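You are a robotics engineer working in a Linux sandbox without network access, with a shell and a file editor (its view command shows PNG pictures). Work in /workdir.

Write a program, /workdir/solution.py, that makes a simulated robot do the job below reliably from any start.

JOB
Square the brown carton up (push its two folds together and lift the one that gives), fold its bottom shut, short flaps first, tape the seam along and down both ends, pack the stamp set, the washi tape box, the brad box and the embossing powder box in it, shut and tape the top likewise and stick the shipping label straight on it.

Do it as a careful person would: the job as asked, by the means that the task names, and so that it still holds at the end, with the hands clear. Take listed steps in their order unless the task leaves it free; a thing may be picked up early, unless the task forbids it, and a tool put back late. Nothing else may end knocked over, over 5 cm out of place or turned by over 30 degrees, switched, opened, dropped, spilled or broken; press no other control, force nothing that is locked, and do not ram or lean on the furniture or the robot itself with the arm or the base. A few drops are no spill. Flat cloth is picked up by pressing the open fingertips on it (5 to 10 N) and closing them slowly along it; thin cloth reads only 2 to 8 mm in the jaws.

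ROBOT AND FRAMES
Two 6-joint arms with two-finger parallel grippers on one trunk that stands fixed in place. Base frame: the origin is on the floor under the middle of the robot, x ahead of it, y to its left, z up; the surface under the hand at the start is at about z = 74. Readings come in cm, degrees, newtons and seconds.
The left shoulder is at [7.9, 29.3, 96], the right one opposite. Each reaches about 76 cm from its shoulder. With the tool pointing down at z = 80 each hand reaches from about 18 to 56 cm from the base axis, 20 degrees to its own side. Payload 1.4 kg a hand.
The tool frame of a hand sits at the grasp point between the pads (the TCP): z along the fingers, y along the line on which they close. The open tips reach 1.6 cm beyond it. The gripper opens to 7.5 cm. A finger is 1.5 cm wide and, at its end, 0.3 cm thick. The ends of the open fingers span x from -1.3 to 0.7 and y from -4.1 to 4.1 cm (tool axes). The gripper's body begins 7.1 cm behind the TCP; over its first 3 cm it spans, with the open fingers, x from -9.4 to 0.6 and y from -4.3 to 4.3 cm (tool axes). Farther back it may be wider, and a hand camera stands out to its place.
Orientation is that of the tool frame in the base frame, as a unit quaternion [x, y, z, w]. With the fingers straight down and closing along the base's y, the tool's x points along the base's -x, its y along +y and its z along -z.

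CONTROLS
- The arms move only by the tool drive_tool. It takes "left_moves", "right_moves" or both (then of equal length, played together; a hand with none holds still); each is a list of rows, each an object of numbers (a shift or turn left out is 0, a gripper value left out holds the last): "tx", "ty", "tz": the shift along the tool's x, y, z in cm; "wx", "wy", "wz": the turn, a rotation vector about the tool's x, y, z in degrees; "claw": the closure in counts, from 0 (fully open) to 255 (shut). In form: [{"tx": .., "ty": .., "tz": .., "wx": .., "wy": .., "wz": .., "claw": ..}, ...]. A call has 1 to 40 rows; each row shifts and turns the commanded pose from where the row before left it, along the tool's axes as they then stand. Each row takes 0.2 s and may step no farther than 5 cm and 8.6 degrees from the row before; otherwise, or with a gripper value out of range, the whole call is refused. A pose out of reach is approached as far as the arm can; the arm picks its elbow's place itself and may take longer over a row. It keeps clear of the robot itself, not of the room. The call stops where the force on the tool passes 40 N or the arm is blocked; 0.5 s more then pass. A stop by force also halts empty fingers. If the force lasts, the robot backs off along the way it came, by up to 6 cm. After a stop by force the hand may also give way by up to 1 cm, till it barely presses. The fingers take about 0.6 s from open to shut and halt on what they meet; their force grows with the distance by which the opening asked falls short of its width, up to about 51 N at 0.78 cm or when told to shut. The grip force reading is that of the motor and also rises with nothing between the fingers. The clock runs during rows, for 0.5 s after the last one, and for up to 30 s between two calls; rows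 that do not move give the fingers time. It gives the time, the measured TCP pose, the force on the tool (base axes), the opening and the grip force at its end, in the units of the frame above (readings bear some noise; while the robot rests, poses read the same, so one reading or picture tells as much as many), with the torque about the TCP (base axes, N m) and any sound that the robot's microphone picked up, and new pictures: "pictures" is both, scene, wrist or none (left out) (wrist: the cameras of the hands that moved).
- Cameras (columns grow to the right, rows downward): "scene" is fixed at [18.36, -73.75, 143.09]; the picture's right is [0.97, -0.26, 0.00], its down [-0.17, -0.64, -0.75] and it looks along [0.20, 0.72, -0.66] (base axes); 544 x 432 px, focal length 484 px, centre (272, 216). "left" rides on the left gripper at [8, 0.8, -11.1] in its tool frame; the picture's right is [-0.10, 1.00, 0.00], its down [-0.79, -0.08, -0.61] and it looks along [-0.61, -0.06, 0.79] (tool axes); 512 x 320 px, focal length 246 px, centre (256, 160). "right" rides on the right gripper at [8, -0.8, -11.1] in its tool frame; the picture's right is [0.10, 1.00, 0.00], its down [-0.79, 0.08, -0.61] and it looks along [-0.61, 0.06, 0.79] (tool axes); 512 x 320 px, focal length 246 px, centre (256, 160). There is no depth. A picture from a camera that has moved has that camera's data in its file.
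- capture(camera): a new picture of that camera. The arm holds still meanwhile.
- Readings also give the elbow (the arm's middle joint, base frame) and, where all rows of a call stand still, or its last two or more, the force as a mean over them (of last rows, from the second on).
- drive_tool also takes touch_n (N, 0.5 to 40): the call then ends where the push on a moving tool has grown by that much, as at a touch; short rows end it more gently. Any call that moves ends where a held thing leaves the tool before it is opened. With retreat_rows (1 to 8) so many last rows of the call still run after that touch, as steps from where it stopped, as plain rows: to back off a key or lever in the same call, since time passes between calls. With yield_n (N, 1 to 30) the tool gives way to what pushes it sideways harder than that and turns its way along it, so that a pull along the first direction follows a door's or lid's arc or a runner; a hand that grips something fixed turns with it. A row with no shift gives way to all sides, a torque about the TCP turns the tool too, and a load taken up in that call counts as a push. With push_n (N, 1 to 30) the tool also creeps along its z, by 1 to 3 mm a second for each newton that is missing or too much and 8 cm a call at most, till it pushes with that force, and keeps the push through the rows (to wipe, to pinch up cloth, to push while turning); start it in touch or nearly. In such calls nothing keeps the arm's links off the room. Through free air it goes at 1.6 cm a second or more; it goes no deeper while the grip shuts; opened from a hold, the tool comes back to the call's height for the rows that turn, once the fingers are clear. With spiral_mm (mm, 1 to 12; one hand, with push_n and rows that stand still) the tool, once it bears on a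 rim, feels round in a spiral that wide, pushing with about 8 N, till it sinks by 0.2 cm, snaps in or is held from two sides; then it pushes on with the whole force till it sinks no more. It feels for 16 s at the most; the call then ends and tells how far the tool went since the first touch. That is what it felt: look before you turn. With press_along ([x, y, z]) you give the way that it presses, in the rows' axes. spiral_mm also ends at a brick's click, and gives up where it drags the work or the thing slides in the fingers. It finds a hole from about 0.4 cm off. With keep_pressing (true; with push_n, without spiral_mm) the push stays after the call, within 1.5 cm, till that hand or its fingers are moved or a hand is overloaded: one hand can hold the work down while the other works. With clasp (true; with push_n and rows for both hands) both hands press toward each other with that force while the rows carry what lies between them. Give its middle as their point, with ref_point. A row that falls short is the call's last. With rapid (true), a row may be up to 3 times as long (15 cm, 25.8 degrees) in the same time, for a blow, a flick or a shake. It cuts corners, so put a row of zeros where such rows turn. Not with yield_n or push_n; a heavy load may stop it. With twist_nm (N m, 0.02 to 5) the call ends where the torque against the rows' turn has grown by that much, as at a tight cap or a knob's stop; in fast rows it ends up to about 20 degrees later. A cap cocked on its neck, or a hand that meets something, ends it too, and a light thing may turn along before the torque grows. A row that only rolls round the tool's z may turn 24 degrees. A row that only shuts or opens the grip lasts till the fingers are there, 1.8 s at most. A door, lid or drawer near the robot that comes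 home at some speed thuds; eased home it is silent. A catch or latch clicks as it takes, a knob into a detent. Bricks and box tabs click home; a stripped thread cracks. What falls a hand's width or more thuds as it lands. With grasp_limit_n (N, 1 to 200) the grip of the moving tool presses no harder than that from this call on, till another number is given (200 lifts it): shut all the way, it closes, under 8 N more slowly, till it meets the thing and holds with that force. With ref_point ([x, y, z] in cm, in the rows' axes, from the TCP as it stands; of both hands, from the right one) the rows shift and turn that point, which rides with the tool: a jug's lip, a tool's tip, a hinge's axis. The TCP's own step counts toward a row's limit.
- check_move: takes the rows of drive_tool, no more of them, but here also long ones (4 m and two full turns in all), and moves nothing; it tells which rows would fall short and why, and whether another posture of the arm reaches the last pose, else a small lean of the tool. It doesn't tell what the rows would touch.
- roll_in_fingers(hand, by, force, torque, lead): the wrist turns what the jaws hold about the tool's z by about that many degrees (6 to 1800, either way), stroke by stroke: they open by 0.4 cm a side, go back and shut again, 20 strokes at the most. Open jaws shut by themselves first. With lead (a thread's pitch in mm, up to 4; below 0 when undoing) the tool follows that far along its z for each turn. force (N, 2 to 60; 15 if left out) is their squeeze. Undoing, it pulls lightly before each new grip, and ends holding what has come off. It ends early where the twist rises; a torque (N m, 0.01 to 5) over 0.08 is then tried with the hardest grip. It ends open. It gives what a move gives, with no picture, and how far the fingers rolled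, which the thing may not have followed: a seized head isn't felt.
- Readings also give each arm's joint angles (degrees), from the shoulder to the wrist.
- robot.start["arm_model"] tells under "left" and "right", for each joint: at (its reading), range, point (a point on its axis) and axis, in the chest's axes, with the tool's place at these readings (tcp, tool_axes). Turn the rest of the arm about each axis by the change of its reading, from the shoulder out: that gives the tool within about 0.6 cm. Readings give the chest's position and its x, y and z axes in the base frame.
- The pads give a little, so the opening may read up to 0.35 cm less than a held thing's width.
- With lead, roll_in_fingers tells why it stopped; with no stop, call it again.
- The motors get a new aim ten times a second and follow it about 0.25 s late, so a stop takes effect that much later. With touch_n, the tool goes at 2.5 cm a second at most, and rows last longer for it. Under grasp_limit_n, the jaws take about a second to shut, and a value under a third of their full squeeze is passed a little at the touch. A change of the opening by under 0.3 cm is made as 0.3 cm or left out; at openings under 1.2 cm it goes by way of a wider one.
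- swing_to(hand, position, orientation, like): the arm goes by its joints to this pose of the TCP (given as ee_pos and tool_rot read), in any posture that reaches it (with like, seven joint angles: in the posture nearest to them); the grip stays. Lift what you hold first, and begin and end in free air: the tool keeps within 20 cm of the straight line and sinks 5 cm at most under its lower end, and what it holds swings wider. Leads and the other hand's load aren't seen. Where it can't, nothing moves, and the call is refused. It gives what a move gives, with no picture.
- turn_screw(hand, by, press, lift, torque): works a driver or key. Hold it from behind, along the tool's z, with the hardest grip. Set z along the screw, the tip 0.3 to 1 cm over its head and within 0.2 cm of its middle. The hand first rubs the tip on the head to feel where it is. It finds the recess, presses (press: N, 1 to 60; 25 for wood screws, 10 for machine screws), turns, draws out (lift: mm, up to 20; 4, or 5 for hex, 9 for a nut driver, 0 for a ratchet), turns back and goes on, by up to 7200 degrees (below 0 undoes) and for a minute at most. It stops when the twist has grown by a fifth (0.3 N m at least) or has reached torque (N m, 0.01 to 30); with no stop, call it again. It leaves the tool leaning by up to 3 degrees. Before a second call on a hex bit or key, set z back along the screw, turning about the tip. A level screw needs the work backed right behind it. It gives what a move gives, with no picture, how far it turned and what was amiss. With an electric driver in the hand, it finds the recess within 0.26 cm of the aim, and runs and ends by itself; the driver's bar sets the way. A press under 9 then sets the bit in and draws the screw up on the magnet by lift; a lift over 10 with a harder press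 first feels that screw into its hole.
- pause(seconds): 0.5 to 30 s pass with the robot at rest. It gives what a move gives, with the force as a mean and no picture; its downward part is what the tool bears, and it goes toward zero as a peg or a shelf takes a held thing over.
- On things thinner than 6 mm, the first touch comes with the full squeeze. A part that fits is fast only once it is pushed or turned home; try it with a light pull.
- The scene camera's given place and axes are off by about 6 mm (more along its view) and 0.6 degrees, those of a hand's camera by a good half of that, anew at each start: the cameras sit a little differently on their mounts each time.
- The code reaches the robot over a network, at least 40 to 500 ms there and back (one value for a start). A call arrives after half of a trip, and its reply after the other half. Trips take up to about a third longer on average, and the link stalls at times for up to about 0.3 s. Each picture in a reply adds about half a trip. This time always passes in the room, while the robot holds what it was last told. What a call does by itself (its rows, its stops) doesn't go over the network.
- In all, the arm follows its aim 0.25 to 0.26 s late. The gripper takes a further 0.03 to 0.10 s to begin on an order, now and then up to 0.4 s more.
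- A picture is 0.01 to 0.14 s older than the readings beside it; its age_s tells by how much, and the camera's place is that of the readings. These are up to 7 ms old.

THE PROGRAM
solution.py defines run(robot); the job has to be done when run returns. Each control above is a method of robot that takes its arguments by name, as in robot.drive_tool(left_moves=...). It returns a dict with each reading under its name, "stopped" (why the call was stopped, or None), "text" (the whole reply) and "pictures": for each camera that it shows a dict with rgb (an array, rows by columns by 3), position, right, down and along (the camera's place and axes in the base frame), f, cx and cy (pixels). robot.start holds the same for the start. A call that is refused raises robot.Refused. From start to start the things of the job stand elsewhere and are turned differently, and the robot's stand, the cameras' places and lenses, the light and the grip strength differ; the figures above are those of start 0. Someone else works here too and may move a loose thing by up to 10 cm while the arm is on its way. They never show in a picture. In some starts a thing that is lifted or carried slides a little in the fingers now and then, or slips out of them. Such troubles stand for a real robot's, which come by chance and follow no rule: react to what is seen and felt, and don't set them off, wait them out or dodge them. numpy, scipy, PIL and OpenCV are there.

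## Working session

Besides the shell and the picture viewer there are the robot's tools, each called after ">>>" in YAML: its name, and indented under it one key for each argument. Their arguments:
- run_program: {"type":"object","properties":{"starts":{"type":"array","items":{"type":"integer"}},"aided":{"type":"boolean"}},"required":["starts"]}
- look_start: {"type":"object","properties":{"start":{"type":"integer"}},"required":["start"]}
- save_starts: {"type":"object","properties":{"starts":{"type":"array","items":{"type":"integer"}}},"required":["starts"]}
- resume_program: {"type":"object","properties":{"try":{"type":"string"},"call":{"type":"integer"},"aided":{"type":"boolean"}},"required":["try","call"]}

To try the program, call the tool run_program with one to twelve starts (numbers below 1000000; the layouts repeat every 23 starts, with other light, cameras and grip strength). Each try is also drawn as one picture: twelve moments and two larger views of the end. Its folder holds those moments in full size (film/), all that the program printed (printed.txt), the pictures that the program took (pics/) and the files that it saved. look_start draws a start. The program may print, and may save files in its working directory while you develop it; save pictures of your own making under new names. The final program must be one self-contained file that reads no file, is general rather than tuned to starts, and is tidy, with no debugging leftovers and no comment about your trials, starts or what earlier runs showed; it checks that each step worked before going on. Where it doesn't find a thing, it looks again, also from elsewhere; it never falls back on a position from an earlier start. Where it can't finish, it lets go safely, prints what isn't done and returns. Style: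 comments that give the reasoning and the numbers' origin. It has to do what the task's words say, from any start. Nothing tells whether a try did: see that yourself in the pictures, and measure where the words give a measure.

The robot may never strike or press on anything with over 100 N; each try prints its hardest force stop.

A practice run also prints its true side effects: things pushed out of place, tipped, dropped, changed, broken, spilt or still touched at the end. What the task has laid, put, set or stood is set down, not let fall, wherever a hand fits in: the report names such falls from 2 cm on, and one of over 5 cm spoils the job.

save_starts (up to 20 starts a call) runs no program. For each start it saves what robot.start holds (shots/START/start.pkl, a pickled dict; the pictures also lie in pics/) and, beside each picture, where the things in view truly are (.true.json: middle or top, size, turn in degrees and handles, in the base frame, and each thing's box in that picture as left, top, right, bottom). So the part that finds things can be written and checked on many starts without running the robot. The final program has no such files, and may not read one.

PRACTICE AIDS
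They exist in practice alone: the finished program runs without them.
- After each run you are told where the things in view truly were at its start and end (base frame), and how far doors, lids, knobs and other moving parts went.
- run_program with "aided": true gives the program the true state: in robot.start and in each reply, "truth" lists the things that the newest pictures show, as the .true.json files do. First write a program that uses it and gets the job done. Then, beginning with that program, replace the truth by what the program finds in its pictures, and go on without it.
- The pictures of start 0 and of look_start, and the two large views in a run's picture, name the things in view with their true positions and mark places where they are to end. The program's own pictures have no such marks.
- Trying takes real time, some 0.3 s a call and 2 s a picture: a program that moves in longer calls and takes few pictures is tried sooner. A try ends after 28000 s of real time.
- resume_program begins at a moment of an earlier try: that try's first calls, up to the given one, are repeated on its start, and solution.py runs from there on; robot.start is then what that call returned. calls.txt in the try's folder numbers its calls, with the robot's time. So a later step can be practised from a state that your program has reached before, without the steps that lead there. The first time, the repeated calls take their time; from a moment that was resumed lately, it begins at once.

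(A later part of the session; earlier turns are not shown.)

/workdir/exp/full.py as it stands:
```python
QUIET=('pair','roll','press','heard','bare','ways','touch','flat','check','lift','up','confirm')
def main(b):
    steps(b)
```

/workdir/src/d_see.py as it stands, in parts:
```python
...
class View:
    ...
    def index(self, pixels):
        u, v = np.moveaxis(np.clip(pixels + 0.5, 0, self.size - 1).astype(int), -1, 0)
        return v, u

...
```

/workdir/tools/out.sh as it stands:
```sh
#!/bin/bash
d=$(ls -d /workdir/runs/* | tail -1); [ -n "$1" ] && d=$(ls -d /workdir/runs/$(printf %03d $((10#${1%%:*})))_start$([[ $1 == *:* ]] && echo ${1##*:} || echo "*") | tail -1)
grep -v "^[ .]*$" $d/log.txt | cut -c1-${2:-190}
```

>>> run_program:
  starts: [3,0,8,14]
  aided: true

```text
start 3: the program ran to its end; ended at 605 s after 254 calls; force stops 0; side effects: tape gun was pushed out of place; picture: runs/101_start3/film.png
truly, at the start (base frame, cm): brown carton middle [29.2, -9.0, 74.2], turned -62.0 degrees; stamp set middle [21.7, 10.6, 75.5], turned 174.0 degrees; brown carton inside top [25.5, -10.9, 81.3], turned -62.0 degrees; washi tape box middle [38.9, 10.9, 75.9], turned -1.0 degrees; brad box middle [45.0, -2.9, 75.2], turned 77.0 degrees; embossing powder box middle [22.3, 19.9, 75.7], turned 160.0 degrees; shipping label middle [51.9, 16.1, 81.5], turned -87.0 degrees; brown carton back wall middle [35.7, -21.4, 75.1], turned to 178.0 degrees (shut 90.0, open 0.0); brown carton back top flap middle [43.1, -17.5, 75.1], turned to 0.0 degrees (shut 90.0, open 0.0); brown carton back bottom flap middle [28.3, -25.3, 75.1], turned to 0.0 degrees (shut 90.0, open 0.0); brown carton front top flap middle [36.6, -5.1, 74.2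], turned to 0.0 degrees (shut 90.0, open 0.0); brown carton left wall middle [27.8, -6.3, 74.8], turned to 2.0 degrees (shut 90.0, open 0.0); brown carton left top flap middle [34.9, -2.6, 74.8], turned to 0.0 degrees (shut 90.0, open 0.0); brown carton front bottom flap middle [21.8, -12.9, 74.2], turned to 0.0 degrees (shut 90.0, open 0.0); brown carton left bottom flap middle [20.7, -10.0, 74.8], turned to 0.0 degrees (shut 90.0, open 0.0); red tape gun middle [37.4, -41.9, 76.9], turned 10.0 degrees
truly, at the end (base frame, cm): brown carton middle [28.1, -25.6, 85.9], turned -31.0 degrees; stamp set middle [21.7, 10.6, 75.5], turned 174.0 degrees; brown carton inside top [31.7, -19.4, 90.1], turned -31.0 degrees; brad box middle [53.1, 2.4, 75.2], turned 86.0 degrees; embossing powder box middle [22.3, 19.9, 75.7], turned 160.0 degrees; shipping label middle [51.9, 16.1, 81.5], turned -87.0 degrees; brown carton front bottom flap middle [28.1, -25.5, 94.3], turned to 0.6 degrees (shut 90.0, open 0.0); brown carton left bottom flap middle [24.7, -15.5, 93.9], turned to 1.3 degrees (shut 90.0, open 0.0); brown carton back bottom flap middle [38.6, -15.9, 94.3], turned to 1.0 degrees (shut 90.0, open 0.0); brown carton right bottom flap middle [42.0, -25.9, 93.9], turned to 1.5 degrees (shut 90.0, open 0.0); brown carton left wall middle [24.6, -15.5, 85.9], turned to 72.6 degrees (shut 90.0, open 0.0); brown carton back wall middle [38.6, -15.9, 85.9], turned to 107.4 degrees (shut 90.0, open 0.0); brown carton right wall middle [42.1, -25.9, 85.9], turned to 72.6 degrees (shut 90.0, open 0.0); brown carton front top flap middle [28.1, -25.5, 77.5], turned to 1.1 degrees (shut 90.0, open 0.0); brown carton left top flap middle [24.7, -15.5, 77.9], turned to 1.2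 degrees (shut 90.0, open 0.0); brown carton back top flap middle [38.6, -15.8, 77.5], turned to -0.3 degrees (shut 90.0, open 0.0)
truly, parts that move: brown carton back wall turns from 90 (shut) to 0 (open) degrees: 178 at the start, 45 to 178 on the way, 107.4 at the end; brown carton back top flap turns from 90 (shut) to 0 (open) degrees: 0 at the start, -0.3 to 0.8 on the way, -0.3 at the end; brown carton back bottom flap turns from 90 (shut) to 0 (open) degrees: 0 at the start, 0 to 1 on the way, 1 at the end; brown carton front top flap turns from 90 (shut) to 0 (open) degrees: 0 at the start, -1.2 to 1.1 on the way, 1.1 at the end; brown carton left wall turns from 90 (shut) to 0 (open) degrees: 2 at the start, 2 to 135 on the way, 72.6 at the end; brown carton left top flap turns from 90 (shut) to 0 (open) degrees: 0 at the start, 0 to 1.9 on the way, 1.2 at the end; brown carton front bottom flap turns from 90 (shut) to 0 (open) degrees: 0 at the start, 0 to 0.6 on the way, 0.6 at the end; brown carton left bottom flap turns from 90 (shut) to 0 (open) degrees: 0 at the start, 0 to 2.8 on the way, 1.3 at the end
recover in square # 72
recover in shut1 # 206
recover in shut1 # 214
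recover in shut1 # 232
FAILED 4 he hands have room")
<run_path>.NoRoom: no place for the carton where the hands have room

start 0: the program ran to its end; ended at 643 s after 293 calls; force stops 1, the hardest at 40 N; side effects: none; picture: runs/101_start0/film.png
truly, at the start (base frame, cm): brown carton middle [32.0, -8.2, 74.2], turned -81.0 degrees; stamp set middle [30.0, 6.8, 75.5], turned 0.0 degrees; brown carton inside top [27.8, -8.9, 81.3], turned -81.0 degrees; washi tape box middle [29.7, 13.8, 75.9], turned -170.0 degrees; brad box middle [50.7, 0.7, 75.2], turned -5.0 degrees; embossing powder box middle [44.0, 10.8, 75.7], turned 153.0 degrees; shipping label middle [56.9, 12.6, 81.5], turned -93.0 degrees; brown carton left wall middle [31.5, -5.3, 74.8], turned to 2.0 degrees (shut 90.0, open 0.0); brown carton back wall middle [34.3, -22.0, 75.1], turned to 178.0 degrees (shut 90.0, open 0.0); brown carton front bottom flap middle [23.7, -9.6, 74.2], turned to 0.0 degrees (shut 90.0, open 0.0); brown carton left bottom flap middle [23.6, -6.6, 74.8], turned to 0.0 degrees (shut 90.0, open 0.0); brown carton back bottom flap middle [26.0, -23.4, 75.1], turned to 0.0 degrees (shut 90.0, open 0.0); brown carton front top flap middle [40.3, -6.9, 74.2], turned to 0.0 degrees (shut 90.0, open 0.0); brown carton left top flap middle [39.4, -4.0, 74.8], turned to 0.0 degrees (shut 90.0, open 0.0); brown carton right wall middle [34.8, -25.0, 74.4], turned to 2.0 degrees (shut 90.0, open 0.0); brown carton back top flap middle [42.6, -20.7, 75.1], turned to 0.0 degrees (shut 90.0, open 0.0)
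truly, at the end (base frame, cm): brown carton middle [32.4, -15.4, 85.9], turned -80.0 degrees; stamp set middle [30.0, 6.8, 75.5], turned 0.0 degrees; washi tape box middle [29.7, 13.8, 75.9], turned -170.0 degrees; brad box middle [51.9, 0.5, 75.2], turned 10.0 degrees; embossing powder box middle [44.0, 10.8, 75.7], turned 153.0 degrees; shipping label middle [56.9, 12.6, 81.5], turned -93.0 degrees; brown carton front bottom flap middle [35.2, -14.9, 92.9], turned to 51.8 degrees (shut 90.0, open 0.0); brown carton left bottom flap middle [38.3, -7.8, 90.0], turned to 95.5 degrees (shut 90.0, open 0.0); brown carton right bottom flap middle [40.8, -20.9, 89.8], turned to 98.4 degrees (shut 90.0, open 0.0); brown carton back bottom flap middle [43.9, -13.8, 93.0], turned to 50.8 degrees (shut 90.0, open 0.0); brown carton left wall middle [37.8, -4.3, 85.9], turned to 88.5 degrees (shut 90.0, open 0.0); brown carton right wall middle [41.3, -24.4, 85.9], turned to 88.5 degrees (shut 90.0, open 0.0); brown carton back wall middle [46.6, -13.3, 85.9], turned to 91.5 degrees (shut 90.0, open 0.0); brown carton front top flap middle [32.3, -15.4, 77.5], turned to -1.2 degrees (shut 90.0, open 0.0); brown carton left top flap middle [37.8, -4.4, 77.9], turned to 1.2 degrees (shut 90.0, open 0.0); brown carton right top flap middle [41.3, -24.4, 77.9], turned to 0.0 degrees (shut 90.0, open 0.0)
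truly, parts that move: brown carton left wall turns from 90 (shut) to 0 (open) degrees: 2 at the start, 2 to 135 on the way, 88.5 at the end; brown carton back wall turns from 90 (shut) to 0 (open) degrees: 178 at the start, 45 to 178 on the way, 91.5 at the end; brown carton front bottom flap turns from 90 (shut) to 0 (open) degrees: 0 at the start, -1.7 to 90.5 on the way, 51.8 at the end; brown carton left bottom flap turns from 90 (shut) to 0 (open) degrees: 0 at the start, 0 to 158.3 on the way, 95.5 at the end; brown carton back bottom flap turns from 90 (shut) to 0 (open) degrees: 0 at the start, -2.2 to 90.6 on the way, 50.8 at the end; brown carton front top flap turns from 90 (shut) to 0 (open) degrees: 0 at the start, -1.4 to 1.6 on the way, -1.2 at the end; brown carton left top flap turns from 90 (shut) to 0 (open) degrees: 0 at the start, 0 to 1.4 on the way, 1.2 at the end; brown carton right wall turns from 90 (shut) to 0 (open) degrees: 2 at the start, 2 to 135 on the way, 88.5 at the end
recover in square # 106
recover in shut1 # 264
recover in shut1 # 276
recover in shut1 # 282
FAILED 4 he hands have room")
<run_path>.NoRoom: no place for the carton where the hands have room

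start 8: the program ran to its end; ended at 1999 s after 957 calls; force stops 0; side effects: none; picture: runs/101_start8/film.png
truly, at the start (base frame, cm): brown carton middle [45.9, -22.0, 74.2], turned -80.0 degrees; stamp set middle [48.3, -5.4, 75.5], turned 163.0 degrees; brown carton inside top [41.8, -22.7, 81.3], turned -80.0 degrees; washi tape box middle [40.6, 3.5, 75.9], turned -34.0 degrees; brad box middle [57.2, -4.2, 75.2], turned 96.0 degrees; embossing powder box middle [52.8, 5.7, 75.7], turned -22.0 degrees; shipping label middle [65.8, 2.5, 81.5], turned -93.0 degrees; brown carton left bottom flap middle [37.6, -20.4, 74.8], turned to 0.0 degrees (shut 90.0, open 0.0); brown carton front bottom flap middle [37.7, -23.4, 74.2], turned to 0.0 degrees (shut 90.0, open 0.0); brown carton left wall middle [45.4, -19.0, 74.8], turned to 2.0 degrees (shut 90.0, open 0.0); brown carton back bottom flap middle [40.0, -37.2, 75.1], turned to 0.0 degrees (shut 90.0, open 0.0); brown carton right bottom flap middle [40.9, -40.1, 74.4], turned to -0.0 degrees (shut 90.0, open 0.0); brown carton back wall middle [48.3, -35.8, 75.1], turned to 178.0 degrees (shut 90.0, open 0.0); brown carton left top flap middle [53.3, -17.7, 74.8], turned to 0.0 degrees (shut 90.0, open 0.0); brown carton front top flap middle [54.2, -20.6, 74.2], turned to 0.0 degrees (shut 90.0, open 0.0); brown carton right wall middle [48.8, -38.8, 74.4], turned to 2.0 degrees (shut 90.0, open 0.0)
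truly, at the end (base frame, cm): shipping label middle [65.8, 2.5, 81.5], turned -93.0 degrees; red tape gun middle [42.0, -36.6, 78.9], turned -46.0 degrees; brown carton back wall middle [38.6, -25.9, 79.0], turned to 92.8 degrees (shut 90.0, open 0.0); brown carton back top flap middle [41.7, -24.1, 83.8], turned to 89.8 degrees (shut 90.0, open 0.0); brown carton right top flap middle [47.9, -27.7, 83.4], turned to 89.7 degrees (shut 90.0, open 0.0)
truly, parts that move: brown carton left bottom flap turns from 90 (shut) to 0 (open) degrees: 0 at the start, 0 to 157.1 on the way, 89.7 at the end; brown carton front bottom flap turns from 90 (shut) to 0 (open) degrees: 0 at the start, -2.4 to 90.5 on the way, 90 at the end; brown carton left wall turns from 90 (shut) to 0 (open) degrees: 2 at the start, 2 to 135 on the way, 87.2 at the end; brown carton back bottom flap turns from 90 (shut) to 0 (open) degrees: 0 at the start, -3.8 to 90.5 on the way, 90 at the end; brown carton right bottom flap turns from 90 (shut) to 0 (open) degrees: -0 at the start, -0 to 160.1 on the way, 89.7 at the end; brown carton back wall turns from 90 (shut) to 0 (open) degrees: 178 at the start, 45 to 178 on the way, 92.8 at the end; brown carton left top flap turns from 90 (shut) to 0 (open) degrees: 0 at the start, -52.7 to 143 on the way, 89.7 at the end; brown carton front top flap turns from 90 (shut) to 0 (open) degrees: 0 at the start, -4.4 to 90.3 on the way, 89.8 at the end
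recover in stamp # 467
recover in taped2 # 848
recover in taped2 # 853
recover in taped2 # 921
FAILED 15 ise Trouble("cannot find the " + thing.name)
<run_path>.Trouble: cannot find the tape gun

start 14: the program ran to its end; ended at 2080 s after 1020 calls; force stops 0; side effects: none; picture: runs/101_start14/film.png
truly, at the start (base frame, cm): brown carton middle [45.3, -21.1, 74.2], turned -90.0 degrees; stamp set middle [35.0, -3.2, 75.5], turned 0.0 degrees; brown carton inside top [41.0, -21.1, 81.3], turned -90.0 degrees; washi tape box middle [37.3, 5.2, 75.9], turned 71.0 degrees; brad box middle [44.5, -1.6, 75.2], turned 92.0 degrees; embossing powder box middle [46.5, 5.3, 75.7], turned 0.0 degrees; shipping label middle [61.0, 1.3, 81.5], turned -90.0 degrees; brown carton back bottom flap middle [36.9, -35.1, 75.1], turned to 0.0 degrees (shut 90.0, open 0.0); brown carton front bottom flap middle [36.9, -21.1, 74.2], turned to 0.0 degrees (shut 90.0, open 0.0); brown carton left bottom flap middle [37.3, -18.1, 74.8], turned to 0.0 degrees (shut 90.0, open 0.0); brown carton back wall middle [45.3, -35.1, 75.1], turned to 178.0 degrees (shut 90.0, open 0.0); brown carton left wall middle [45.3, -18.1, 74.8], turned to 2.0 degrees (shut 90.0, open 0.0); brown carton back top flap middle [53.6, -35.1, 75.1], turned to 0.0 degrees (shut 90.0, open 0.0); brown carton front top flap middle [53.6, -21.1, 74.2], turned to 0.0 degrees (shut 90.0, open 0.0); brown carton left top flap middle [53.3, -18.1, 74.8], turned to 0.0 degrees (shut 90.0, open 0.0); red tape gun middle [47.4, -56.8, 76.9], turned 10.0 degrees
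truly, at the end (base frame, cm): brown carton middle [49.0, -17.8, 79.0], turned -55.0 degrees; shipping label middle [43.8, -22.5, 84.0], turned -141.0 degrees; brown carton back top flap middle [40.5, -24.5, 83.8], turned to 90.2 degrees (shut 90.0, open 0.0); brown carton front top flap middle [46.0, -19.9, 83.8], turned to 90.3 degrees (shut 90.0, open 0.0); brown carton left top flap middle [39.6, -16.6, 83.2], turned to 93.5 degrees (shut 90.0, open 0.0); brown carton right top flap middle [46.9, -27.7, 83.4], turned to 90.0 degrees (shut 90.0, open 0.0); brown carton back wall middle [37.6, -26.5, 79.0], turned to 92.8 degrees (shut 90.0, open 0.0); brown carton left wall middle [37.5, -13.8, 79.0], turned to 87.2 degrees (shut 90.0, open 0.0); brown carton right wall middle [49.1, -30.6, 79.0], turned to 87.2 degrees (shut 90.0, open 0.0); label feeder middle [63.6, 1.3, 77.7], turned -90.0 degrees; carton leaflet middle [76.9, -27.7, 87.3], turned -90.0 degrees; red tape gun middle [47.0, -57.5, 76.9], turned 8.0 degrees
truly, parts that move: brown carton back bottom flap turns from 90 (shut) to 0 (open) degrees: 0 at the start, -5.6 to 90.5 on the way, 90 at the end; brown carton front bottom flap turns from 90 (shut) to 0 (open) degrees: 0 at the start, -6.2 to 90.5 on the way, 89.9 at the end; brown carton left bottom flap turns from 90 (shut) to 0 (open) degrees: 0 at the start, 0 to 157.4 on the way, 89.7 at the end; brown carton back wall turns from 90 (shut) to 0 (open) degrees: 178 at the start, 45 to 178 on the way, 92.8 at the end; brown carton left wall turns from 90 (shut) to 0 (open) degrees: 2 at the start, 2 to 135 on the way, 87.2 at the end; brown carton back top flap turns from 90 (shut) to 0 (open) degrees: 0 at the start, -0.6 to 90.4 on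 the way, 90.2 at the end; brown carton front top flap turns from 90 (shut) to 0 (open) degrees: 0 at the start, -2.5 to 90.4 on the way, 90.3 at the end; brown carton left top flap turns from 90 (shut) to 0 (open) degrees: 0 at the start, -51.9 to 154.2 on the way, 93.5 at the end
recover in shut1 # 159
recover in taped2 # 849
```

```bash
cd /workdir && cat > tools/brief.sh <<'E'
#!/bin/bash
# brief.sh run:start [from-mark]  -- the log without routine lines
/workdir/tools/out.sh $1 ${3:-200} | awk -v m="MARK $2" '$2==""||index($0,m){f=1} f' | grep -v "rip'\]$\|carried\|clamp\| seize \|^ *[~^]*$\|^  File\|^    " | sed 's/   real [0-9]* s cpu [0-9]* //; s/ \[0.0 0.0 0.0 0.0\]//; s/(the readings are.*//; s/\.0\b//g'
E
chmod +x tools/brief.sh; tools/brief.sh 101:3 staged; echo =====; tools/brief.sh 101:0 staged
```

```text
MARK staged 67 t 131.2
#72 watch C(32,-15.2,27.2 s2) 0.38 
Trying again: no room at the carton's folds
#78 pull brad  [44.5 -3.1 -103.2] ([5.2 3 0] left (25 0 -90)) 2 
#89 watch C(32.2,-15.2,27.5 s2) 0.45 true(32.5,-15.2,74.6,27.6) s2 b:0/-0/0/0 t:0/-0/0/0
#97 drag [0 0.1 -0.1] [0.2 0.1 -0.4] 
#98 drag [0 0.1 -0.1] [0.2 0.1 -0.3] 
#99 drag [-0 0.1 -0.1] [0.3 0.1 -0.3] 
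#106 watch C(33.5,-14.4,10.3 s2) 0.35 true(34.5,-14.2,74.6,14.8) s2 b:0/-0/0/0 t:0/-0/0/0
#121 over [-1.3 2.6 -2.9] [0.6 -1.6 0.7] true(32.7,-7.9,86.7,14.9) s135 b:0/-0/1/0 t:1/-0/0/0
#129 watch C(32.3,-8,11.8 s90) 0.42 true(32.8,-8.2,81.4,12.5) s92 b:0/0/1/0 t:1/0/0/0
MARK square 129 t 258.5
#129 bring -5.7 C(42,-20,-5 s90) 2.7 
#146 watch C(42.2,-20.1,-5.5 s90) 0.35 true(42.5,-19.9,81.4,-5.3) s91 b:0/0/1/0 t:1/0/0/0
#164 watch C(40.8,-20.8,0.2 s90) 0.18 true(45,-20.1,85.9,23.2) s66 b:0/0/1/0 t:1/0/0/0
#169 watch C(44.3,-20.2,23.7 s66) 0.48 true(45,-20.1,85.9,23.2) s66 b:0/0/1/0 t:1/0/-1/0
#169 followed brad  [50.4 -0.1 -94.3] 
MARK up 169 t 361.6
#169 flaps [-3 0 3 3] true(45,-20.1,85.9,23.2) s66 b:0/0/1/0 t:1/0/-1/0
#201 watch C(33,-20.6,60.7 s66) 0.2 [-3 50 3 50] true(33.4,-20.7,85.9,59.3) s73 b:1/2/1/1 t:1/0/1/-0
#206 watch C(32.9,-20.5,59.6 s71) 0.4 true(33.4,-20.7,85.9,59.3) s73 b:1/2/1/1 t:1/0/1/-0
#206 flaps [0 3 -3 0] true(33.4,-20.7,85.9,59.3) s73 b:1/2/1/1 t:1/0/1/-0
Trying again: a short flap has not been folded
#214 watch C(33,-20.7,59.4 s71) 0.4 true(33.4,-20.7,85.9,59.3) s73 b:1/2/1/1 t:1/0/1/-0
#214 bring -0.69 C(32,-22,25 s71) -1.1 
Trying again: no place for the carton where the hands have room
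#220 pull brad  [50.3 -0 -94.2] ([-3 5.2 0] left (25 0 -90)) 0.98 
#232 watch C(32.9,-20.7,59.8 s71) 0.4 true(33.4,-20.7,85.9,59.3) s73 b:1/2/1/1 t:1/0/1/-0
#232 bring -0.78 C(32,-22,25 s71) -1.1 
Trying again: no place for the carton where the hands have room
#238 pull brad  [47.4 5.2 86.3] ([5.2 -3 0] left (25 0 -90)) 0.011 
#251 watch C(33,-20.8,59.6 s71) 0.4 true(33.4,-20.7,85.9,59.3) s73 b:1/2/1/1 t:1/0/1/-0
#251 bring -0.73 C(42,-14,5 s71) -11.3 
.process_time()-c),end=' '); b.robot.mark(name,b)
<run_path>.NoRoom: no place for the carton where the hands have room
=====
MARK staged 75 t 155.1
#80 watch C(32.6,-15.5,10.1 s2) 0.38 true(33.1,-15.2,74.6,9.5) s2 b:0/-0/0/0 t:0/-0/0/0
#88 drag [-0.3 -0.2 -0.5] [1 0 -0.9] 
#89 drag [-0.2 -0.1 -0.5] [0.9 0 -0.9] 
#90 drag [-0.5 0.4 -0.6] [-0.1 0.5 -0.9] 
#97 watch C(38,-20.2,-2 s2) 0.3 true(38.7,-19.8,74.6,-2.3) s2 b:0/0/0/0 t:0/0/0/0
#97 followed brad  [51.5 0.3 10.5] 
   >>#106 ['stopped in row 3 (left hand): the force on the tool passed its limit at 40 N 
Trying again: stopped in row 3 (left hand): the force on the tool passed its limit at 40 N 
#119 watch C(38.1,-20.2,-2.2 s2) 0.38 true(38.7,-19.8,74.6,-2.3) s2 b:0/0/0/0 t:0/0/0/0
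#134 over [-0.2 2.7 -2.8] [0.9 -1.8 0.3] true(39.6,-13.1,86.7,2) s135 b:0/0/0/0 t:1/0/0/0
#142 watch C(38.5,-14.2,-0.3 s92) 0.29 true(39,-13.8,81.4,-0.6) s92 b:0/0/1/0 t:1/0/0/0
#142 followed washi [28.9 14.4 43.6] 
MARK square 142 t 298.1
#161 watch C(38.3,-14.4,2.2 s89) 0.36 true(38.9,-14,85.9,1.7) s88 b:0/0/1/0 t:1/0/1/0
#161 followed washi [29 13.6 15.9] 
MARK up 161 t 351.9
#161 flaps [-3 -3 0 0] true(38.9,-14,85.9,1.7) s88 b:0/0/1/0 t:1/0/1/0
#212 watch C(38.2,-14.9,2.5 s89) 0.3 [-3 54 0 54] true(38.9,-14.2,85.9,2.8) s88 b:57/54/-2/-1 t:1/0/1/0
#212 flaps [-3 54 0 57] true(38.9,-14.2,85.9,2.8) s88 b:57/54/-2/-1 t:1/0/1/0
#218 shorts [-0.1 0.8 -0.2] [-0.2 -0.5 0.3] true(38.9,-14.2,85.9,2.8) s88 b:158/163/-2/-1 t:1/0/1/0
#226 watch C(37.8,-14.7,6.2 s90) 0.29 [-3 88 0 88] true(38.5,-14.5,85.9,6.2) s89 b:96/99/-1/-1 t:1/0/1/0
#226 flaps [-3 99 0 99] true(38.5,-14.5,85.9,6.2) s89 b:96/99/-1/-1 t:1/0/1/0
Trying again: the flaps do not lie down
#276 watch C(38.8,-14.7,9.9 s90) 0.31 [50 99 50 99] true(39.5,-14.3,85.9,9.9) s88 b:96/98/52/51 t:1/0/-1/2
#276 bring -0.36 C(34,-18,15 s90) -0.36 
Trying again: no place for the carton where the hands have room
#282 pull brad  [51.3 -0.3 9.5] ([5.2 -3 0] left (55 -30 -90)) -0.23 
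Trying again: the brad box is out of reach
#290 watch C(38.7,-14.6,9.9 s90) 0.35 [50 99 50 99] true(39.5,-14.3,85.9,9.9) s88 b:96/98/52/51 t:1/0/-1/2
#290 bring -0.36 C(34,-18,15 s90) -0.36 
.process_time()-c),end=' '); b.robot.mark(name,b)
<run_path>.NoRoom: no place for the carton where the hands have room
```

```bash
cd /workdir && tools/out.sh 101:3 | sed -n '/#146/,/#164/p'; echo ====; tools/brief.sh 101:8 spread | grep -v "watch\|flaps\|inside" ; echo =====; tools/brief.sh 101:14 up | awk '/Trying|>>|label|MARK|gun/'
```

```text
#146 watch C(42.2,-20.1,-5.5 s90) 0.35 [0.0 0.0 0.0 0.0] true(42.5,-19.9,81.4,-5.3) s91 b:0/0/1/0 t:1/0/0/0
#155 clamp 20.6 ((38 55) (47 65)) [-0.0 0.0 0.1] [-0.2 0.1 -0.2] 
#156 carried true(35.3,-19.9,87.9,17.2) s64 b:0/0/1/0 t:1/0/0/0
#157 carried true(44.7,-20.2,85.9,25.6) s60 b:0/0/1/0 t:1/0/0/0
#164 watch C(40.8,-20.8,0.2 s90) 0.18 [0.0 0.0 0.0 0.0] true(45.0,-20.1,85.9,23.2) s66 b:0/0/1/0 t:1/0/0/0
====
MARK spread 437 t 967.8
#440 relay stamp [47.8 -5.4 -16.9] 59 8 (right ((-15 0 0) 4) ([48 -6.5 -60] 0)) 4 
   >>#467 ['stopped in row 4 (right hand): the held thing left the tool; the commanded pose is now the measured one']
Trying again: stopped in row 4 (right hand): the held thing left the tool; the commanded pose is now the measured one
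#479 followed washi [40.2 4.3 -37.8] 
#502 slot stamp [-0.1 -0.1 0.2] 
MARK stamp 505 t 1090.5
#525 slot washi [0.1 -0 -0] 
MARK washi 528 t 1134.1
#531 relay brad  [56.9 -4 -84.2] 121 3 (right ((30 0 0) 1.5) ([55.5 -4 -90] 0)) 2.5 
#571 slot brad  [-0 -0.2 0.5] 
MARK brad  574 t 1208.2
#577 relay embos [52.4 5.7 -21.9] 227 8 (left ((-15 0 0) 3.6) ([45.5 1 -90] 0)) 4 
#621 slot embos [-0.2 -0 -0.1] 
MARK embos 624 t 1294.1
#633 slid [0.1 0.1 -0.1] 
#640 slid [0.1 -0.2 -0.2] 
MARK closed 641 t 1327.8
#646 bring -34.7 C(40,-14,15 s90) 3.5 
#727 shorts [0.5 0.1 0.9] [0.1 -0.6 0] true(39.9,-13.8,79,12.5) s87 b:90/90/90/90 t:132/142/-1/0
MARK shut2 777 t 1601.4
#777 bring -0.61 C(44,-22,35 s90) 2.8 
#818 gun 3.8 1.5 3 lateral error 1.33
   >>#832 ['heard: snap']
   >>#839 ['heard: snap']
Trying again: the roller does not find the far rim
   >>#853 ['heard: snap, thud', 'stopped in row 27 (right hand): the held thing left the tool; the commanded pose is now the measured one']
Trying again: stopped in row 27 (right hand): the held thing left the tool; the commanded pose is now the measured one
#874 bring -67.8 C(44,-22,35 s90) 2.8 
Trying again: cannot find the tape gun
0, in main
<run_path>.Trouble: cannot find the tape gun
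=====
MARK up 119 t 261.5
Trying again: the flaps jam
MARK shut1 276 t 587.2
#317 gun -1 2.1 3 lateral error -0.62
   >>#346 ['heard: snap']
MARK taped1 362 t 784.3
MARK flip 362 t 784.3
MARK over 418 t 899.2
MARK spread 451 t 964.7
MARK stamp 506 t 1067.1
MARK washi 537 t 1114.8
MARK brad  602 t 1224.4
MARK embos 655 t 1309.2
MARK closed 673 t 1341.8
MARK shut2 802 t 1592.6
   >>#849 ['stopped in row 4 (left hand): the arm was blocked (hand on something outside); the commanded pose is now the measured one']
Trying again: stopped in row 4 (left hand): the arm was blocked (hand on something outside); the commanded pose is now the measured one
#915 gun -0.75 1.6 3 lateral error 0.36
   >>#943 ['heard: snap']
MARK taped2 959 t 1950.8
MARK restored 981 t 1983.6
#998 label [-4.9 0.5 -5.6] 0.52 1 
#1020 label [5.3 -1.1 -0.4] 0.99 1 
MARK labelled 1020 t 2080.1
```

```bash
cd /workdir && wc -l src/*.py exp/common.py exp/full.py && ls
```

```text
   163 src/a_kin.py
   142 src/arm0.py
   356 src/b_arm.py
   135 src/c_things.py
   295 src/d_see.py
    85 src/dev.py
   400 src/e_bench.py
   452 src/f_carton.py
   336 src/g_tape.py
   351 src/h_pack.py
    71 src/i_job.py
   119 src/kin.py
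    43 exp/common.py
     3 exp/full.py
  2951 total
bak
exp
old
pics
runs
shots
solution.py
src
start0
tools
v
```

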